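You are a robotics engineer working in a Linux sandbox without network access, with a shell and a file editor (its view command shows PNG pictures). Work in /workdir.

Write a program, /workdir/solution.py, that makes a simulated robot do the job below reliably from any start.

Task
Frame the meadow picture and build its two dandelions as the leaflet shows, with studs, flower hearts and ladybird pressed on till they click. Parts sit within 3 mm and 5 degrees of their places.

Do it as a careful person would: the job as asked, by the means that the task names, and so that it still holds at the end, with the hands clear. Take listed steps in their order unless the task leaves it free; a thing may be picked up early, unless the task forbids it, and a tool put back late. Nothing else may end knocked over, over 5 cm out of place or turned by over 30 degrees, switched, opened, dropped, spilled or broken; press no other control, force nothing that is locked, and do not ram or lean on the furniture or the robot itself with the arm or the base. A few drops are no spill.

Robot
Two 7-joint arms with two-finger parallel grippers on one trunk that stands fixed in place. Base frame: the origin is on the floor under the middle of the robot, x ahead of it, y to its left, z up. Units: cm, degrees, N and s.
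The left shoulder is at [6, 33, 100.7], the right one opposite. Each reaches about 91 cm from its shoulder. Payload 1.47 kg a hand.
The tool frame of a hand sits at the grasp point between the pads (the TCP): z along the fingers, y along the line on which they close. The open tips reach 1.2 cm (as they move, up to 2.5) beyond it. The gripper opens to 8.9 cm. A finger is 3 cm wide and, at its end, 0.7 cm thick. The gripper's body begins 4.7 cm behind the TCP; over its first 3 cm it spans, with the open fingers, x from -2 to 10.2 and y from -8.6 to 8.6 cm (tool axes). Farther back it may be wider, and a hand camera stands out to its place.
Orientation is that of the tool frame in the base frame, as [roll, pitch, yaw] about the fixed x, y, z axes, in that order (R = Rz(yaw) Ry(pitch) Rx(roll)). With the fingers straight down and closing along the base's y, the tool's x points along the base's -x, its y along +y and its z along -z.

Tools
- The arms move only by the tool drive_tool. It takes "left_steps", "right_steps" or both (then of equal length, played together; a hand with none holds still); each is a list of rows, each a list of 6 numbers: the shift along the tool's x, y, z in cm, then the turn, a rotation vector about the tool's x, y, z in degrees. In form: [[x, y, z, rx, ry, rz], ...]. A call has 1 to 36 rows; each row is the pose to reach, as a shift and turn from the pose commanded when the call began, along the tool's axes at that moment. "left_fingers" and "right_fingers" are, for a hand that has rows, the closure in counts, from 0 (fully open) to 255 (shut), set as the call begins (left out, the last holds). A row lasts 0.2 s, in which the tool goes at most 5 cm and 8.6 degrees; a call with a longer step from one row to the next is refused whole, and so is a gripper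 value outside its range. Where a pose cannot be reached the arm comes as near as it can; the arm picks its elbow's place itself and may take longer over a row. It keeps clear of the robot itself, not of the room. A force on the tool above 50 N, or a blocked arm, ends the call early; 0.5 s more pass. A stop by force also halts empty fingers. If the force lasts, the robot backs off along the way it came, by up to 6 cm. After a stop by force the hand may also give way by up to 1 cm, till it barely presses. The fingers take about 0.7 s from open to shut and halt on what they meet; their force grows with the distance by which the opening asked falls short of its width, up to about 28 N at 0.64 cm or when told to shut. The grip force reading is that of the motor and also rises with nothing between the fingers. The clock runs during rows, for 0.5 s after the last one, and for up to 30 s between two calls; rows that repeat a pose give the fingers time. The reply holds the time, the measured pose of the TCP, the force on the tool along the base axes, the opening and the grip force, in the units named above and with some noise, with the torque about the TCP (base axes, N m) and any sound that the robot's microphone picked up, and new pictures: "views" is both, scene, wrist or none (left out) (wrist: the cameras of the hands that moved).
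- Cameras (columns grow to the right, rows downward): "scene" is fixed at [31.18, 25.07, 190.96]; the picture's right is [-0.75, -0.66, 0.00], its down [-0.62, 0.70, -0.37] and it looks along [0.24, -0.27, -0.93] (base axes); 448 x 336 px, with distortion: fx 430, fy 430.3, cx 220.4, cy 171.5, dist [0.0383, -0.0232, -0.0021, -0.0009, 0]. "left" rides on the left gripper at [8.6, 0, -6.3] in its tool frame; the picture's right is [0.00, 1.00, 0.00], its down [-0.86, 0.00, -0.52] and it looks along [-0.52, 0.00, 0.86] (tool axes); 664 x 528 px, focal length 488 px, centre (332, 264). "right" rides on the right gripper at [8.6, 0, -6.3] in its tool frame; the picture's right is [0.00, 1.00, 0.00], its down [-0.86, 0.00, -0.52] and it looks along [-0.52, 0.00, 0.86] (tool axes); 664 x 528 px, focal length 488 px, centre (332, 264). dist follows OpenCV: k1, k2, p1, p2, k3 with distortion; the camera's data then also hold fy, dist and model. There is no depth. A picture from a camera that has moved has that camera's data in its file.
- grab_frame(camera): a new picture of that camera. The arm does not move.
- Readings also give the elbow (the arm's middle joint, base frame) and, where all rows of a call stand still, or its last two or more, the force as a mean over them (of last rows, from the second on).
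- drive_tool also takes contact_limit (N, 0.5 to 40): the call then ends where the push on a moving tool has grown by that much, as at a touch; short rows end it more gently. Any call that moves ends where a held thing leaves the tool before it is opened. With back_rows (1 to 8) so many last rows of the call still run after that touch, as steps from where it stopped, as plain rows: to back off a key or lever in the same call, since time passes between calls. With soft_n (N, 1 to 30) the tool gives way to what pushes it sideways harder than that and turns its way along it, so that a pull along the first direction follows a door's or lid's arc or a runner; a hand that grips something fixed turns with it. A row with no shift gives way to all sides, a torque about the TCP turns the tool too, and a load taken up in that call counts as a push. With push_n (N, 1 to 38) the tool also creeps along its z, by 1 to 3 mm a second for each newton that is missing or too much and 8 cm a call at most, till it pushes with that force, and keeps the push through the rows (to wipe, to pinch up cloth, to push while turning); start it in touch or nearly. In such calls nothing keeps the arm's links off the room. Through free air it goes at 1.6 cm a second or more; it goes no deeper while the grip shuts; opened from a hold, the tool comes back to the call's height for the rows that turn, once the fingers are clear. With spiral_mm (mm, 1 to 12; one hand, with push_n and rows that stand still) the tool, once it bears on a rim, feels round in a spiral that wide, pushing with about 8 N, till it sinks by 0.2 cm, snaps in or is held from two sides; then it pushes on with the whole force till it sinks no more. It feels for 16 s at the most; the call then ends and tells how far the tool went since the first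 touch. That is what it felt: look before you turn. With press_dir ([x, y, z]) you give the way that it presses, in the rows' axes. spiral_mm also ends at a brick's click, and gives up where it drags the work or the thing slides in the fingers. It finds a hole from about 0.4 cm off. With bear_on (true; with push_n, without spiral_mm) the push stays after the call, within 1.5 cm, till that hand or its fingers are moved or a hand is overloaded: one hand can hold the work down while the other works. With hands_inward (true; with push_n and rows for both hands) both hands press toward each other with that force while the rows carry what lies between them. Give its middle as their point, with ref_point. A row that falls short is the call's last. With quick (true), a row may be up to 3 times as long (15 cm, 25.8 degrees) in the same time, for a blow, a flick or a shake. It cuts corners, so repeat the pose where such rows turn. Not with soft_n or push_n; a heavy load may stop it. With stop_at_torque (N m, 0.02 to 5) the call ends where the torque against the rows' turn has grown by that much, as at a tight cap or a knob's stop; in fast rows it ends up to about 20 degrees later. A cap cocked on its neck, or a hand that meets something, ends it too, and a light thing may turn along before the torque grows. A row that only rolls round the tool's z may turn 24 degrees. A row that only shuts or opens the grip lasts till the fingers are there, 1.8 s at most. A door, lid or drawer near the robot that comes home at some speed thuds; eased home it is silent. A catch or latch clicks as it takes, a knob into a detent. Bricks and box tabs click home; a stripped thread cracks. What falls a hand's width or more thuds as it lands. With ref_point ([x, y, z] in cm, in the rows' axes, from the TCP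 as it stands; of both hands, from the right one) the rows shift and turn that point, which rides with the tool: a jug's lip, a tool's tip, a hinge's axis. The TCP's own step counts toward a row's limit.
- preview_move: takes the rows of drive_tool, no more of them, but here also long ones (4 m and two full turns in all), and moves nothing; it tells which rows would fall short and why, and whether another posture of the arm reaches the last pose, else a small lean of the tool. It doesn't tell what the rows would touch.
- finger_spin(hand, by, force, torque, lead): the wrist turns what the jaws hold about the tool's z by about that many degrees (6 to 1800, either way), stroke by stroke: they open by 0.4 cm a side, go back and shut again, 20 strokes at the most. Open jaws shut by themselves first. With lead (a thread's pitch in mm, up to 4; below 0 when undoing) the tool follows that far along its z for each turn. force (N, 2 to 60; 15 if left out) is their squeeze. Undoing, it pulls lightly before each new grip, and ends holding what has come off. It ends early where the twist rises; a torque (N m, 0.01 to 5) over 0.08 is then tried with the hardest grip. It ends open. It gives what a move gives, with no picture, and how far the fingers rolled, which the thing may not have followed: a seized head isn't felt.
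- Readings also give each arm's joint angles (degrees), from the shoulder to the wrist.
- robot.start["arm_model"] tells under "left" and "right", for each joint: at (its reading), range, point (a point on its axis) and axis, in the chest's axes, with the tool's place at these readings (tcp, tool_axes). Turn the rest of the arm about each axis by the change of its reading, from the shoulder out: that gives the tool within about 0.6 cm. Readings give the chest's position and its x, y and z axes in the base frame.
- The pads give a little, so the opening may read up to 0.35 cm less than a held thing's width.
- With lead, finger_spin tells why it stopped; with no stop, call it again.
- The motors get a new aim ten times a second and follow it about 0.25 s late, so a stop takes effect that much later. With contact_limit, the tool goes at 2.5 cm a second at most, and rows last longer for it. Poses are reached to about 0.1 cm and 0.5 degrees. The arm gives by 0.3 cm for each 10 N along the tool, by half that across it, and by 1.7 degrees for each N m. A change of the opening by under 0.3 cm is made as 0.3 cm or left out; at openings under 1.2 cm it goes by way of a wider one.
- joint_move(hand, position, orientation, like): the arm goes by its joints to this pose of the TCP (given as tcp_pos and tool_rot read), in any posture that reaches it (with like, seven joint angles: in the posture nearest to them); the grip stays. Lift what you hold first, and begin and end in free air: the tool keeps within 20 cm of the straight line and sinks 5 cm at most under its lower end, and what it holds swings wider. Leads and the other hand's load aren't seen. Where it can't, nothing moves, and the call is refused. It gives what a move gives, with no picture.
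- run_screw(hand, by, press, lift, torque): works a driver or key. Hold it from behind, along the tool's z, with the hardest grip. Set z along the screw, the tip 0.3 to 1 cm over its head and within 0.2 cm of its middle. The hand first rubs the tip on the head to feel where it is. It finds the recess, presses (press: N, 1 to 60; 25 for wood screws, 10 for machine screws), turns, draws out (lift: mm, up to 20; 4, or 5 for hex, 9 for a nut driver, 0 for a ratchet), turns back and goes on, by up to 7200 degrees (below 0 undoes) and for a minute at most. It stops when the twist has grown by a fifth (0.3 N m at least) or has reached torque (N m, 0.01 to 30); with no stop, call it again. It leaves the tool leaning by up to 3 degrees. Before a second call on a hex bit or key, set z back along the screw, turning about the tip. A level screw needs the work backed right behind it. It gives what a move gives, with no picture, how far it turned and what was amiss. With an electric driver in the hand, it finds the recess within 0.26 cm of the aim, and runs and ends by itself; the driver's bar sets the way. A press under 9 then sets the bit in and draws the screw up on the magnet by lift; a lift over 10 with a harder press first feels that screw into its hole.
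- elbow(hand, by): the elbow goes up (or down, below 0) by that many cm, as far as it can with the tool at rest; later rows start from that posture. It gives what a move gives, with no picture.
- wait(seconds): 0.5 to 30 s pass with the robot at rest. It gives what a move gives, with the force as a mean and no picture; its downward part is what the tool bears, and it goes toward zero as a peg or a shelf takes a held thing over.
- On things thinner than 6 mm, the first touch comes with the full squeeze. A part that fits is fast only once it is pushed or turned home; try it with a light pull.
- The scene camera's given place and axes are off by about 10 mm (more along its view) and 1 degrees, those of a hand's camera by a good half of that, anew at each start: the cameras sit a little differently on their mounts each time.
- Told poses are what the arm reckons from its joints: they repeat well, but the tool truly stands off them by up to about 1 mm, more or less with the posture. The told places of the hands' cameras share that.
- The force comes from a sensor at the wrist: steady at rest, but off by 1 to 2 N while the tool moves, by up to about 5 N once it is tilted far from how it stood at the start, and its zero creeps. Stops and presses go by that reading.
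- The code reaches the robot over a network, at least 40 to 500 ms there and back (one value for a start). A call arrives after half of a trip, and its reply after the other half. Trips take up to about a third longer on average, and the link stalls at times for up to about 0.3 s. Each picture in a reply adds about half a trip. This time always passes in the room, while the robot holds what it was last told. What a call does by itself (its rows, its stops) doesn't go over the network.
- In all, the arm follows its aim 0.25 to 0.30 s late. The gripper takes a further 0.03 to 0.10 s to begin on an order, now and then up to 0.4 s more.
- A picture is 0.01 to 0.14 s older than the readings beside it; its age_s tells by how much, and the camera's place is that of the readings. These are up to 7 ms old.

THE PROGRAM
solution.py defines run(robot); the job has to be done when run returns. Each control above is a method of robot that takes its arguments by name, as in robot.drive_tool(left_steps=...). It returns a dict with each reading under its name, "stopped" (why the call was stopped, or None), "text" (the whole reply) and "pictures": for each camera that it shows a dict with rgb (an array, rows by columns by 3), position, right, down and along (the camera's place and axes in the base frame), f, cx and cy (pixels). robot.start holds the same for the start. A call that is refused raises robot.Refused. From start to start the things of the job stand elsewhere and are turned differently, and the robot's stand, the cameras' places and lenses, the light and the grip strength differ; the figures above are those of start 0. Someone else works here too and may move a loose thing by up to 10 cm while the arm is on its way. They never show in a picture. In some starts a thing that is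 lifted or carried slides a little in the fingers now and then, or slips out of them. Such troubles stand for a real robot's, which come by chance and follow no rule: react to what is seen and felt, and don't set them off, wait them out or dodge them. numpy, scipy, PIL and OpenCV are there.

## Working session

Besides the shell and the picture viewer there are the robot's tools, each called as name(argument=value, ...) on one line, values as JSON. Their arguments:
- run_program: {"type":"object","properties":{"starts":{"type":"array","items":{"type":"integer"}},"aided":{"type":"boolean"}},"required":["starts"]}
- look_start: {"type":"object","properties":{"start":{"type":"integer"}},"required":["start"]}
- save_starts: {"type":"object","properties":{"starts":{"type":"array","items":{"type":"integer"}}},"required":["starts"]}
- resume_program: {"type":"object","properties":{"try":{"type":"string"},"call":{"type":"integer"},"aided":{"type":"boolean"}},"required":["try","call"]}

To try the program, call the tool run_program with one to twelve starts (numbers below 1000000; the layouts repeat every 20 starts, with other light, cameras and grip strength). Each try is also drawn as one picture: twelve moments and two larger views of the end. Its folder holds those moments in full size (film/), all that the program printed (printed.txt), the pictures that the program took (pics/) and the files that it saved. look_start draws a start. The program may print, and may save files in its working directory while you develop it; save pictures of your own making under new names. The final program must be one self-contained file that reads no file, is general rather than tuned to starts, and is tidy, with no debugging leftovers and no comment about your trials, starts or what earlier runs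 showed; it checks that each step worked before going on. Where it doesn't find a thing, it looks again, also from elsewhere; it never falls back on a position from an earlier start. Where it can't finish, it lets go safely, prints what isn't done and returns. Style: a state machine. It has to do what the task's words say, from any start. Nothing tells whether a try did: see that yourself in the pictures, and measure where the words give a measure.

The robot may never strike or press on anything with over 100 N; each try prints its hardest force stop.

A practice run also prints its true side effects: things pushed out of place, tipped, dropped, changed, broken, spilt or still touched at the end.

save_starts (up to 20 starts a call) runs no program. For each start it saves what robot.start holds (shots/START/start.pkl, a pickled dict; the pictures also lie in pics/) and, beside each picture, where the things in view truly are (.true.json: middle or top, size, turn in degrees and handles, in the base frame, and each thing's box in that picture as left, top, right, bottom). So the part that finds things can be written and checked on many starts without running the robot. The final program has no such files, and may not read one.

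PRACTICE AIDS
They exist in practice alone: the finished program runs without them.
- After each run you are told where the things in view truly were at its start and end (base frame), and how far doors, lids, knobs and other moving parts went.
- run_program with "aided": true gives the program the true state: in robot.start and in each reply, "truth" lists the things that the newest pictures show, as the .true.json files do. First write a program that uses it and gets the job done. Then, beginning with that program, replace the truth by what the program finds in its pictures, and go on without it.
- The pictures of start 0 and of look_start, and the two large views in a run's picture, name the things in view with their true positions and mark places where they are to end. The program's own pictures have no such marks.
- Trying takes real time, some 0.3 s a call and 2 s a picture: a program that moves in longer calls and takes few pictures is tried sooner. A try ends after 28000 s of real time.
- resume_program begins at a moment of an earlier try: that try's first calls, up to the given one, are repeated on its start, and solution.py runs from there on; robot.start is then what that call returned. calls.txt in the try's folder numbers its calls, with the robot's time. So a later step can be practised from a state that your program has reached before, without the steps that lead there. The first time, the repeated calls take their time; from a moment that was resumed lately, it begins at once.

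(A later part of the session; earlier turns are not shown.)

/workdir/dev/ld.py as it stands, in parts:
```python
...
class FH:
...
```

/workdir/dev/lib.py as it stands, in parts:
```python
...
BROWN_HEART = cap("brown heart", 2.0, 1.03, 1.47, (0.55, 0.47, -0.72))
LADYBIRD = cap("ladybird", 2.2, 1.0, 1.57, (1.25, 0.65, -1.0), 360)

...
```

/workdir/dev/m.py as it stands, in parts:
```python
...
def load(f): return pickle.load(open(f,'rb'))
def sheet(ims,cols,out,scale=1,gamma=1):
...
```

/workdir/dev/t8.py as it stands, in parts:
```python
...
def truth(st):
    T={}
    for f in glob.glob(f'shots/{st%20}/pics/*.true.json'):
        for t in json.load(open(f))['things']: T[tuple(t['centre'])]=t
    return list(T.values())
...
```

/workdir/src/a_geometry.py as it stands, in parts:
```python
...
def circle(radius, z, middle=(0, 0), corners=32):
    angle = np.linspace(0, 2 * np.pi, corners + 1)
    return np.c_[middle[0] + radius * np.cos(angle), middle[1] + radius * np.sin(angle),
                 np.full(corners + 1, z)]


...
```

```bash
cd /workdir && cat dev/t8.py dev/survey_run.py dev/m.py; ls runs shots shots/0 shots/0/pics; cat shots/0/pics/000_scene.true.json | head -c 2500
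```

```text
from ld import *
def truth(st):
    T={}
    for f in glob.glob(f'shots/{st%20}/pics/*.true.json'):
        for t in json.load(open(f))['things']: T[tuple(t['centre'])]=t
    return list(T.values())
def table_colour(v,b):
    px,seen=COARSE.from_above(v,at(b)[2],BOARD.cover(b)); c=sample(v.smooth,px)
    near=COARSE.morph(COARSE.stamp(apply(b,BOARD.solids[0].points)),cv2.MORPH_DILATE,3)
    return np.median(c[seen&near],0)
if __name__=='__main__':
 ims=[]
 for st in (0,2,12):
  R=loadrec(f'runs/011_start{st}/rec.pkl'); T=truth(st)
  for n in R:
    h,V,b=R[n]; b=placed(b,np.r_[at(b)[:2],74.]); h.camera_error=inv(V[0].told)@shifted(V[0].pose,-Z*.1)
    col=table_colour(V[0],b)
    for k,v in enumerate(V):
        t0=time.time(); t,bare=v.tints(col); F=find_parts(v,t,74.,BOARD.cover(b,0.1)); o=[]
        for p in F:
            q=min(T,key=lambda q:norm(at(p.pose)[:2]-q['centre'][:2])); d=norm(at(p.pose)[:2]-q['centre'][:2])
            o.append(f"{p.kind.name}:{p.score:.2f}/{p.support:.2f}"+(f" !!{d:.1f} {at(p.pose)[:2].round(1)}" if d>.5 else ''))
        print(st,n,k,round(time.time()-t0,1),', '.join(o))
        if k>=4: ims.append(draw(v,[(p.kind.shape,p.pose) for p in F]))
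 sheet(ims,6,'v/s1.png',.48)

import pickle,time
def run(robot):
    H=[Hand(robot,'right'),Hand(robot,'left')]
    def park(h):
        wind=np.clip(h.wind(h.aim),20,340)
        p=np.array([32,h.side*33,104.]); h.swing(tool_pose(p,h.outward(p)+wind))
    def dump(v): return dict(rgb=v.rgb,told=v.told,width=v.width,f=v.focal)
    board=None; rec={}
    park(H[1])
    h=H[0]
    for spot in ((62,-5),(62,20),(62,-30)):
        T=h.viewpoint(np.r_[spot,76.],50,330)
        h.swing(T); v=h.look()
        rec['first']=dump(v)
        board=find_board(v,np.arange(64,85,2.5))
        if board is not None: break
    for h in H:
        views=[]; area=[]
        winds=[330,255,180,90] if h.side<0 else [30,105,180,270]
        for k,w in enumerate(winds):
            T=h.viewpoint(at(board),38,w)
            if T is None: print('none',w); continue
            h.swing(T); views.append(h.look())
        t=time.time(); b,miss=calibrate(h,views,board,False); print('cal',at(b).round(2),round(yaw_of(b),2),np.round(miss,2),at(h.camera_error).round(2),turn_of(h.camera_error).round(2))
        spot=apply(b,[-8.7,h.side*5,SLAB_TOP])
        T=tool_pose(spot+Z*(tip_reach(0)+1.5),h.outward(spot)+winds[-1])
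        h.swing(shifted(T,Z*8)); h.move(T,opening=0); m=h.feel(shifted(T,-Z*3),3); z=at(h.pose)[2]-tip_reach(0); print('touch',m,z,h.force,h.spare(T))
        h.table=z-SLAB_TOP
        h.move(shifted(T,Z*12),opening=8.9)
        dz=h.table-at(b)[2]
        h.camera_error=inv(views[0].told)@shifted(views[0].pose,Z*dz)
        b,miss=calibrate(h,views,placed(b,np.r_[at(b)[:2],h.table]),True); print('cal',at(b).round(2),round(yaw_of(b),2),np.round(miss,2),at(h.camera_error).round(2),turn_of(h.camera_error).round(2))
        h.doubt=0; board=b
        for d,yaw in (((-22,0),10),((-17,22),35),((-12,22),80),((-2,33),0)):
            p=at(b)+[d[0],d[1]*h.side,28]
            w=(yaw*h.side-h.outward(p))%360; w=np.clip(w,20,340)
            for lean in range(0,45,5):
                T=tool_pose(p,h.outward(p)+w,-lean*flat((0,0,0),h.outward(p))[:3,1])
                if h.spare(T)>0.5: break
            h.swing(T); area.append(h.look()); print(h.name,d,round(w),lean,h.joints)
        park(h)
        rec[h.name]=dict(err=h.camera_error,mount=h.mount,table=h.table,board=b,views=[dump(v) for v in views+area])
    pickle.dump(rec,open('rec.pkl','wb'))
import pickle,cv2,numpy as np,sys
def load(f): return pickle.load(open(f,'rb'))
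def sheet(ims,cols,out,scale=1,gamma=1):
    h=max(i.shape[0] for i in ims); w=max(i.shape[1] for i in ims)
    ims=[np.pad(i,((0,h-i.shape[0]),(0,w-i.shape[1]),(0,0))) for i in ims]
    while len(ims)%cols: ims.append(ims[0]*0)
    S=np.vstack([np.hstack(ims[k:k+cols]) for k in range(0,len(ims),cols)])
    if gamma!=1: S=(255*(S/255.)**gamma).astype(np.uint8)
    if scale!=1: S=cv2.resize(S,None,fx=scale,fy=scale,interpolation=cv2.INTER_AREA if scale<1 else cv2.INTER_CUBIC)
    cv2.imwrite(out,S[...,::-1])
runs:
002_start0
003_start0
004_start0
005_start0
006_start0
007_start0
008_start0
009_start0
009_start12
009_start2
010_start0
010_start3
011_start0
011_start12
011_start2
012_start12
013_start12

shots:
0
1
10
11
12
13
14
15
16
17
18
19
2
3
4
5
6
7
8
9

shots/0:
pics
start.pkl

shots/0/pics:
000_left.json
000_left.png
000_left.true.json
000_right.json
000_right.png
000_right.true.json
000_scene.json
000_scene.png
000_scene.true.json
{"time_s": 0.0, "things": [{"name": "long frame rail", "centre": [46.1, 1.5, 74.9], "size": [26.0, 2.6, 1.8], "yaw": -90.0, "tilt": 0, "foot_top_z": [74.0, 75.8], "box": [205, 201, 274, 276]}, {"name": "short frame rail", "centre": [78.2, -31.9, 74.9], "size": [20.0, 2.6, 1.8], "yaw": 98.0, "tilt": 0, "foot_top_z": [74.0, 75.8], "box": [211, 67, 253, 117]}, {"name": "long frame rail", "centre": [52.2, -1.7, 74.9], "size": [26.0, 2.6, 1.8], "yaw": -95.0, "tilt": 0, "foot_top_z": [74.0, 75.8], "box": [193, 182, 267, 249]}, {"name": "short frame rail", "centre": [59.9, -36.0, 74.9], "size": [20.0, 2.6, 1.8], "yaw": 91.0, "tilt": 0, "foot_top_z": [74.0, 75.8], "box": [263, 93, 310, 143]}, {"name": "calyx", "centre": [58.3, 29.6, 74.4], "size": [5.5, 5.5, 0.9], "yaw": -48.0, "tilt": 0, "foot_top_z": [74.0, 74.9], "box": [125, 275, 147, 296]},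 {"name": "wide petal ring", "centre": [52.0, 21.1, 74.4], "size": [4.7, 4.7, 0.9], "yaw": -24.0, "tilt": 0, "foot_top_z": [74.0, 74.9], "box": [166, 268, 184, 286]}, {"name": "small petal ring", "centre": [69.1, 24.2, 74.4], "size": [3.3, 3.3, 0.9], "yaw": 82.0, "tilt": 0, "foot_top_z": [74.0, 74.9], "box": [116, 237, 129, 249]}, {"name": "calyx", "centre": [76.1, 34.0, 74.4], "size": [5.5, 5.5, 0.9], "yaw": 49.0, "tilt": 0, "foot_top_z": [74.0, 74.9], "box": [68, 243, 89, 263]}, {"name": "wide petal ring", "centre": [61.0, 20.1, 74.4], "size": [4.7, 4.7, 0.9], "yaw": -55.0, "tilt": 0, "foot_top_z": [74.0, 74.9], "box": [146, 244, 163, 261]}, {"name": "small petal ring", "centre": [81.2, 26.6, 74.4], "size": [3.3, 3.3, 0.9], "yaw": -8.0, "tilt": 0, "foot_top_z": [74.0, 74.9], "box": [81, 216, 93, 227]}, {"name": "corner stud", "centre": [65.0, -24.3, 74.7], "size": [1.9, 1.9, 1.4], "yaw": -154.0, "tilt": 0, "foot_top_z": [74.0, 75.4], "box": [246, 131, 252, 138]}, {"name": "corner stud", "centre": [45.5, -31.3, 74.7], "size": [1.9, 1.9, 1.4], "yaw": -47.0, "tilt": 0, "foot_top_z": [74.0, 75.4], "box": [310, 154, 318, 162]}, {"name": "corner stud", "centre": [45.7, -22.6, 74.7], "size": [1.9, 1.9, 1.4], "yaw": -114.0, "tilt": 0, "foot_top_z": [74.0, 75.4], "box": [292, 174, 299, 181]}, {"name": "corner stud", "centre": [67.2, -33.1, 74.7], "size": [1.9, 1.9, 1.4], "yaw": 20.0, "tilt": 0, "foot_top_z": [74.0, 75.4], "box": [259, 108, 265, 115]}, {"name": "flower heart", "centre": [66.8, 39.1, 74.7], "size": [2.0, 2.0, 1.5], "yaw": -75.0, "tilt": 0, "foot_top_z": [74.0, 75.5], "box": [82, 286, 91, 296]}, {"name": "flower hear
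```

View /workdir/start0/pics/000_scene.png

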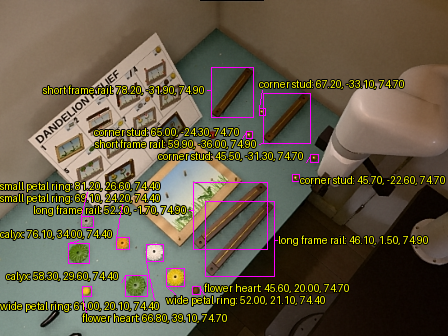

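```bash
cd /workdir && cat > dev/lay.py <<'E'
from ld import *
from t8 import truth
ims=[]
for st in range(20):
    im=np.full((80*4,130*4,3),240,np.uint8)
    P=lambda x,y:(int((65-y)*4),int((100-x)*4))
    for s in (33,-33): cv2.circle(im,P(6,s),70*4,(200,200,255),1)
    for x in range(20,101,10): cv2.line(im,P(x,65),P(x,-65),(220,220,220)); cv2.putText(im,str(x),P(x,65),0,.35,(0,0,0))
    T=truth(st)
    for t in T:
        c=np.array(t['centre'][:2]); s=t['size']; a=np.radians(t['yaw']); R=np.array([[np.cos(a),-np.sin(a)],[np.sin(a),np.cos(a)]])
        col={'long':(120,70,0),'short':(180,120,0),'calyx':(0,130,0),'wide':(200,200,0),'small':(255,120,0),'corner':(0,0,0),'flower':(150,0,150),'ladybird':(255,0,0)}.get(t['name'].split()[0],(100,100,255))
        if col in ((120,70,0),(180,120,0),(100,100,255)):
            pts=np.array([P(*(c+R@np.array([i*s[0]/2,j*s[1]/2]))) for i,j in ((1,1),(1,-1),(-1,-1),(-1,1))]); cv2.polylines(im,[pts],True,col,1)
        else: cv2.circle(im,P(*c),int(s[0]*2),col,-1)
    cv2.putText(im,f'{st} n={len(T)}',(40,15),0,.5,(0,0,0)); ims.append(im)
sheet(ims,4,'v/s1.png',.95)
print([ (t['name'],t['centre'],t['size']) for t in truth(0)][15:])
E
python3 dev/lay.py
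```

```text
[('flower heart', [45.6, 20.0, 74.7], [2.0, 2.0, 1.5])]
```

View /workdir/v/s1.png

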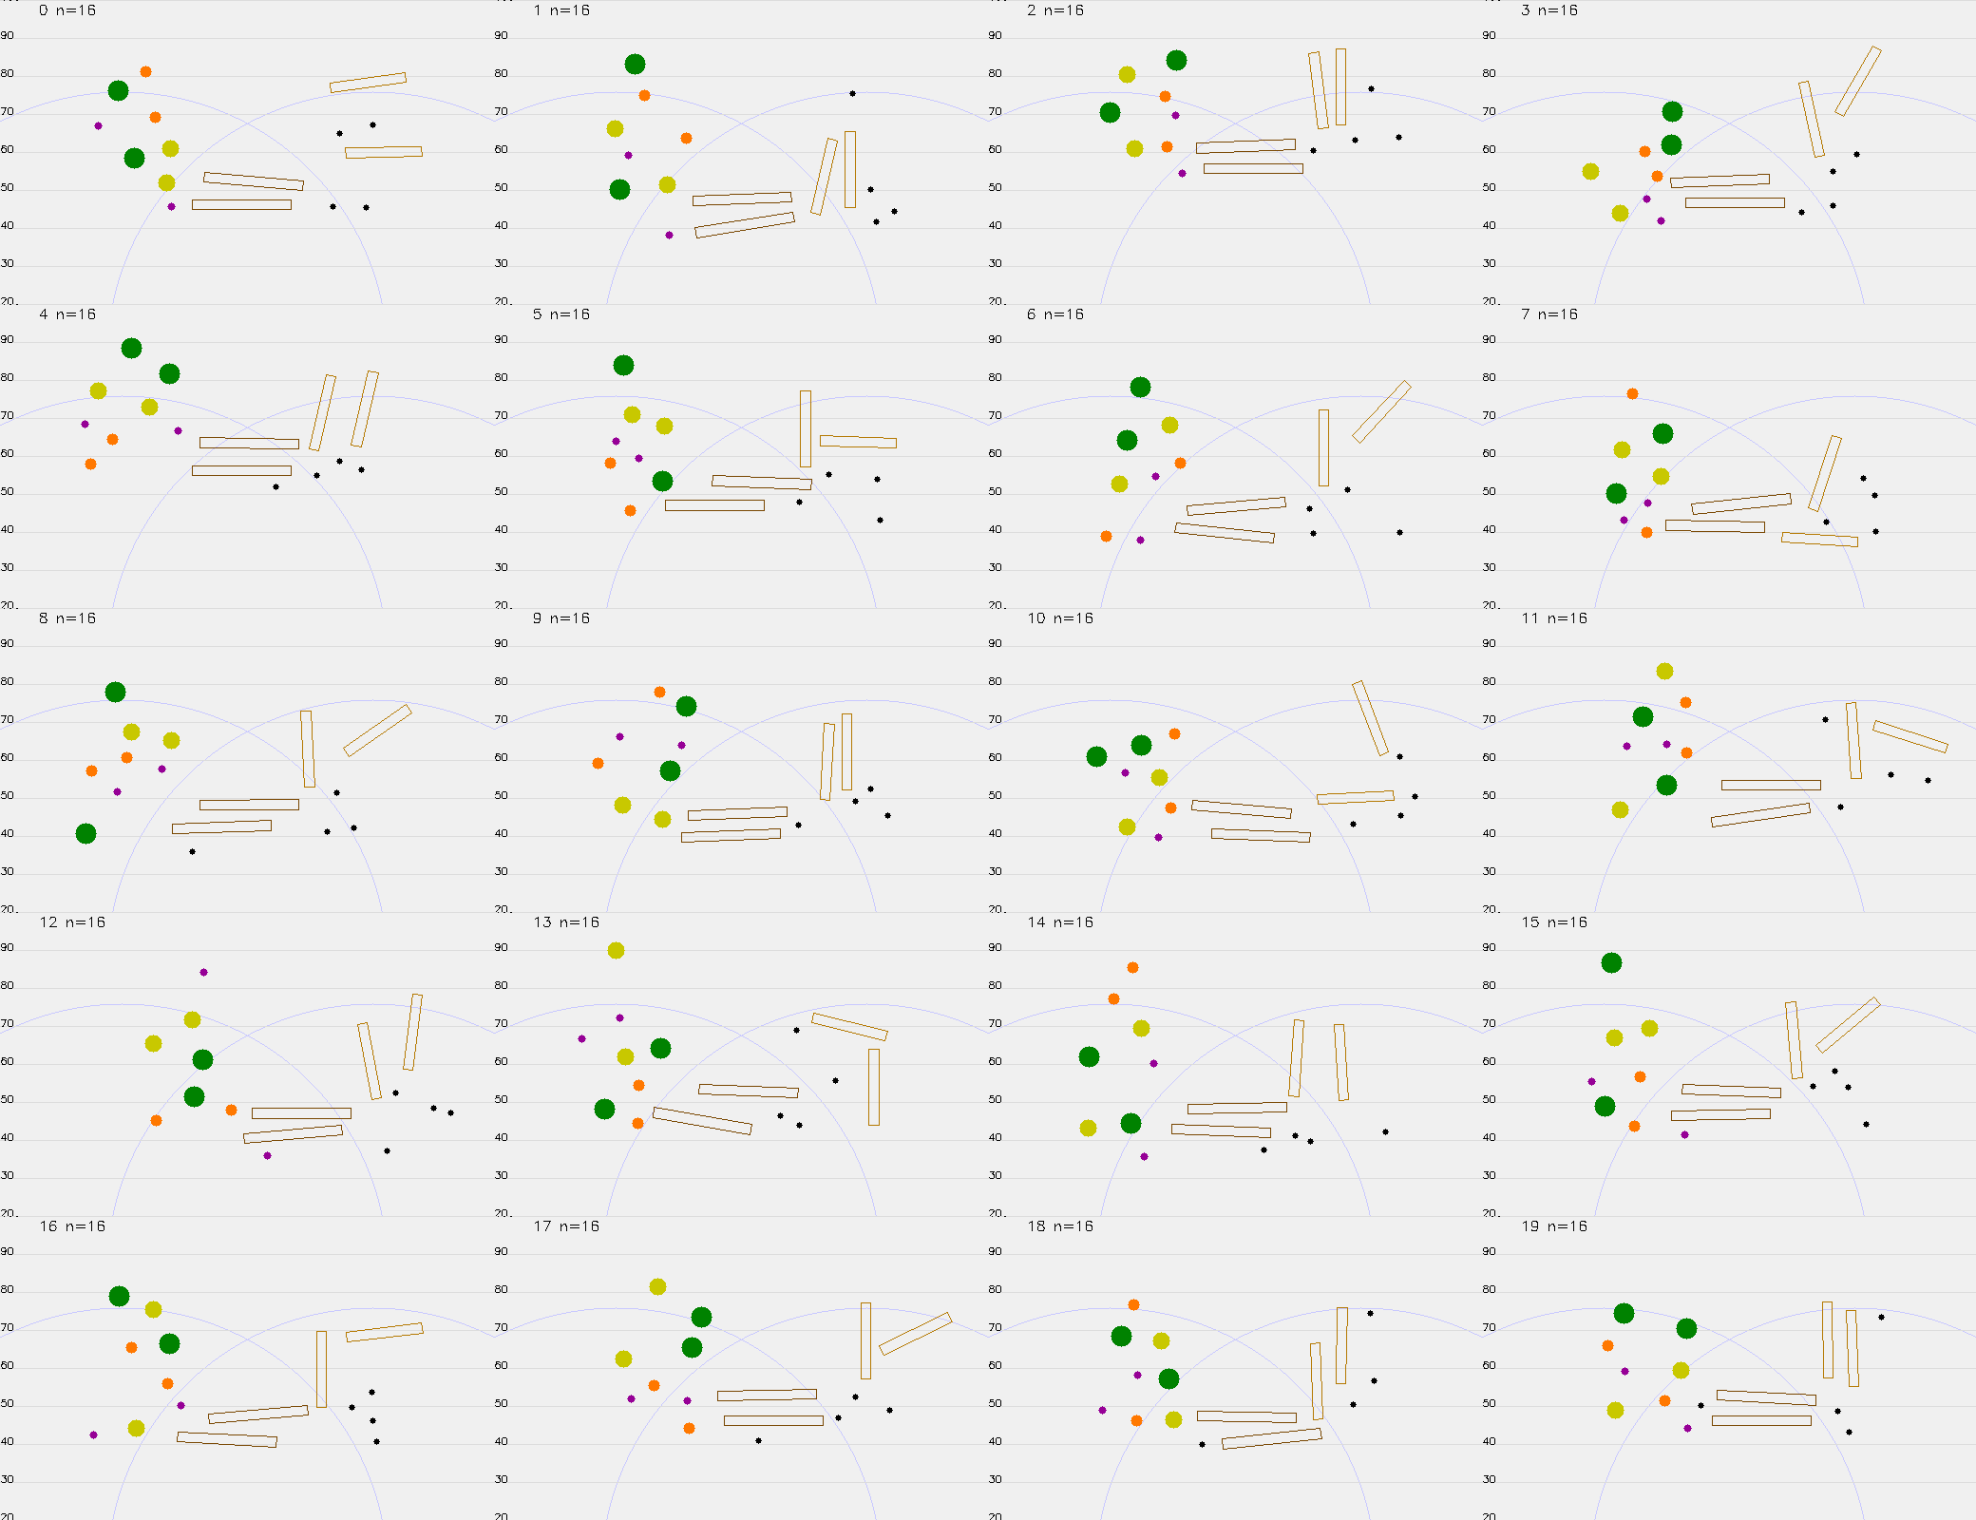

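```bash
cd /workdir && grep -rhi -E "stopped|sound|click|heard" runs/*/printed.txt runs/*/calls.txt | cut -c1-260 | sort | uniq | head -12; python3 - <<'E'
import pickle
s=pickle.load(open('shots/0/start.pkl','rb'))
print(list(s.keys())); print(s['arm_model']['right']['range']); print(s['arm_model']['left']['range'])
E
head -5 runs/013_start12/calls.txt | cut -c1-300; tail -3 runs/013_start12/calls.txt | cut -c1-200
```

```text
    raise Stopped(reply["stopped"] or "a pose was out of reach")
<run_path>.Stopped: a pose was out of reach
<run_path>.Stopped: stopped in row 3 (right hand): the arm was blocked (forearm on something outside); the commanded pose is now the measured one
PREV [70, -8, 77] every row is in reach {'stopped': None, 'every row is in reach': '', 'pictures': {}}
PREV [76, -33, 77] every row is in reach {'stopped': None, 'every row is in reach': '', 'pictures': {}}
PREV [77, -33, 77] every row is in reach {'stopped': None, 'every row is in reach': '', 'pictures': {}}
PREV [78, -33, 77] every row is in reach {'stopped': None, 'every row is in reach': '', 'pictures': {}}
PREV [80, -33, 77] right hand would fall short: row 1 (row 1: joint 7 at its end (1 is at the shoulder); short by 2.0 cm and 0.0 degrees; no clear posture reaches the last pose from here; it does with the tool turned by [0.0, -15.0, 0.0] degrees about the base
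PREV [84, -33, 77] every row is in reach {'stopped': None, 'every row is in reach': '', 'pictures': {}}
PREV [86, -33, 77] every row is in reach {'stopped': None, 'every row is in reach': '', 'pictures': {}}
PREV [88, -33, 77] every row is in reach {'stopped': None, 'every row is in reach': '', 'pictures': {}}
PREV [90, -33, 77] right hand would fall short: row 1 (row 1: joint 7 at its end (1 is at the shoulder); short by 0.7 cm and 1.0 degrees; no clear posture reaches the last pose from here) {'stopped': None, 'right hand would fall short': 'row 1 (row 1: joint 7 
['stopped', 'text', 't', 'left_tcp_pos', 'left_tool_rot', 'left_ft_force', 'left_wrist_torque', 'left_width', 'left_grasp_force', 'left_joint angles', 'left_elbow', 'right_tcp_pos', 'right_tool_rot', 'right_ft_force', 'right_wrist_torque', 'right_width', 'right_grasp_force', 'right_joint angles', 'right_elbow', 'chest position', 'chest axes', 'pictures', 'arm_model']
[[-175.0, 175.0], [-116.0, 118.0], [-175.0, 175.0], [-3.0, 181.0], [-175.0, 175.0], [-95.0, 178.0], [-175.0, 175.0]]
[[-175.0, 175.0], [-116.0, 118.0], [-175.0, 175.0], [-3.0, 181.0], [-175.0, 175.0], [-95.0, 178.0], [-175.0, 175.0]]
1 1.3 s joint_move
2 2.5 s joint_move
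3 6.1 s joint_move
4 10.2 s joint_move
5 10.3 s grab_frame
116 176.5 s joint_move
117 177.8 s joint_move
118 179.3 s joint_move
```

```bash
cd /workdir && cat > dev/t9.py <<'E'
from ld import *
rec=load('runs/013_start12/rec.pkl'); ims=[]
for n in rec:
    h=FH(rec[n])
    for name,L in rec[n]['close'].items():
        ims+= [d['rgb'] for d in L[:2]]
sheet(ims,6,'v/s1.png',.48,.8)
E
python3 dev/t9.py
```

```text
(no output)
```

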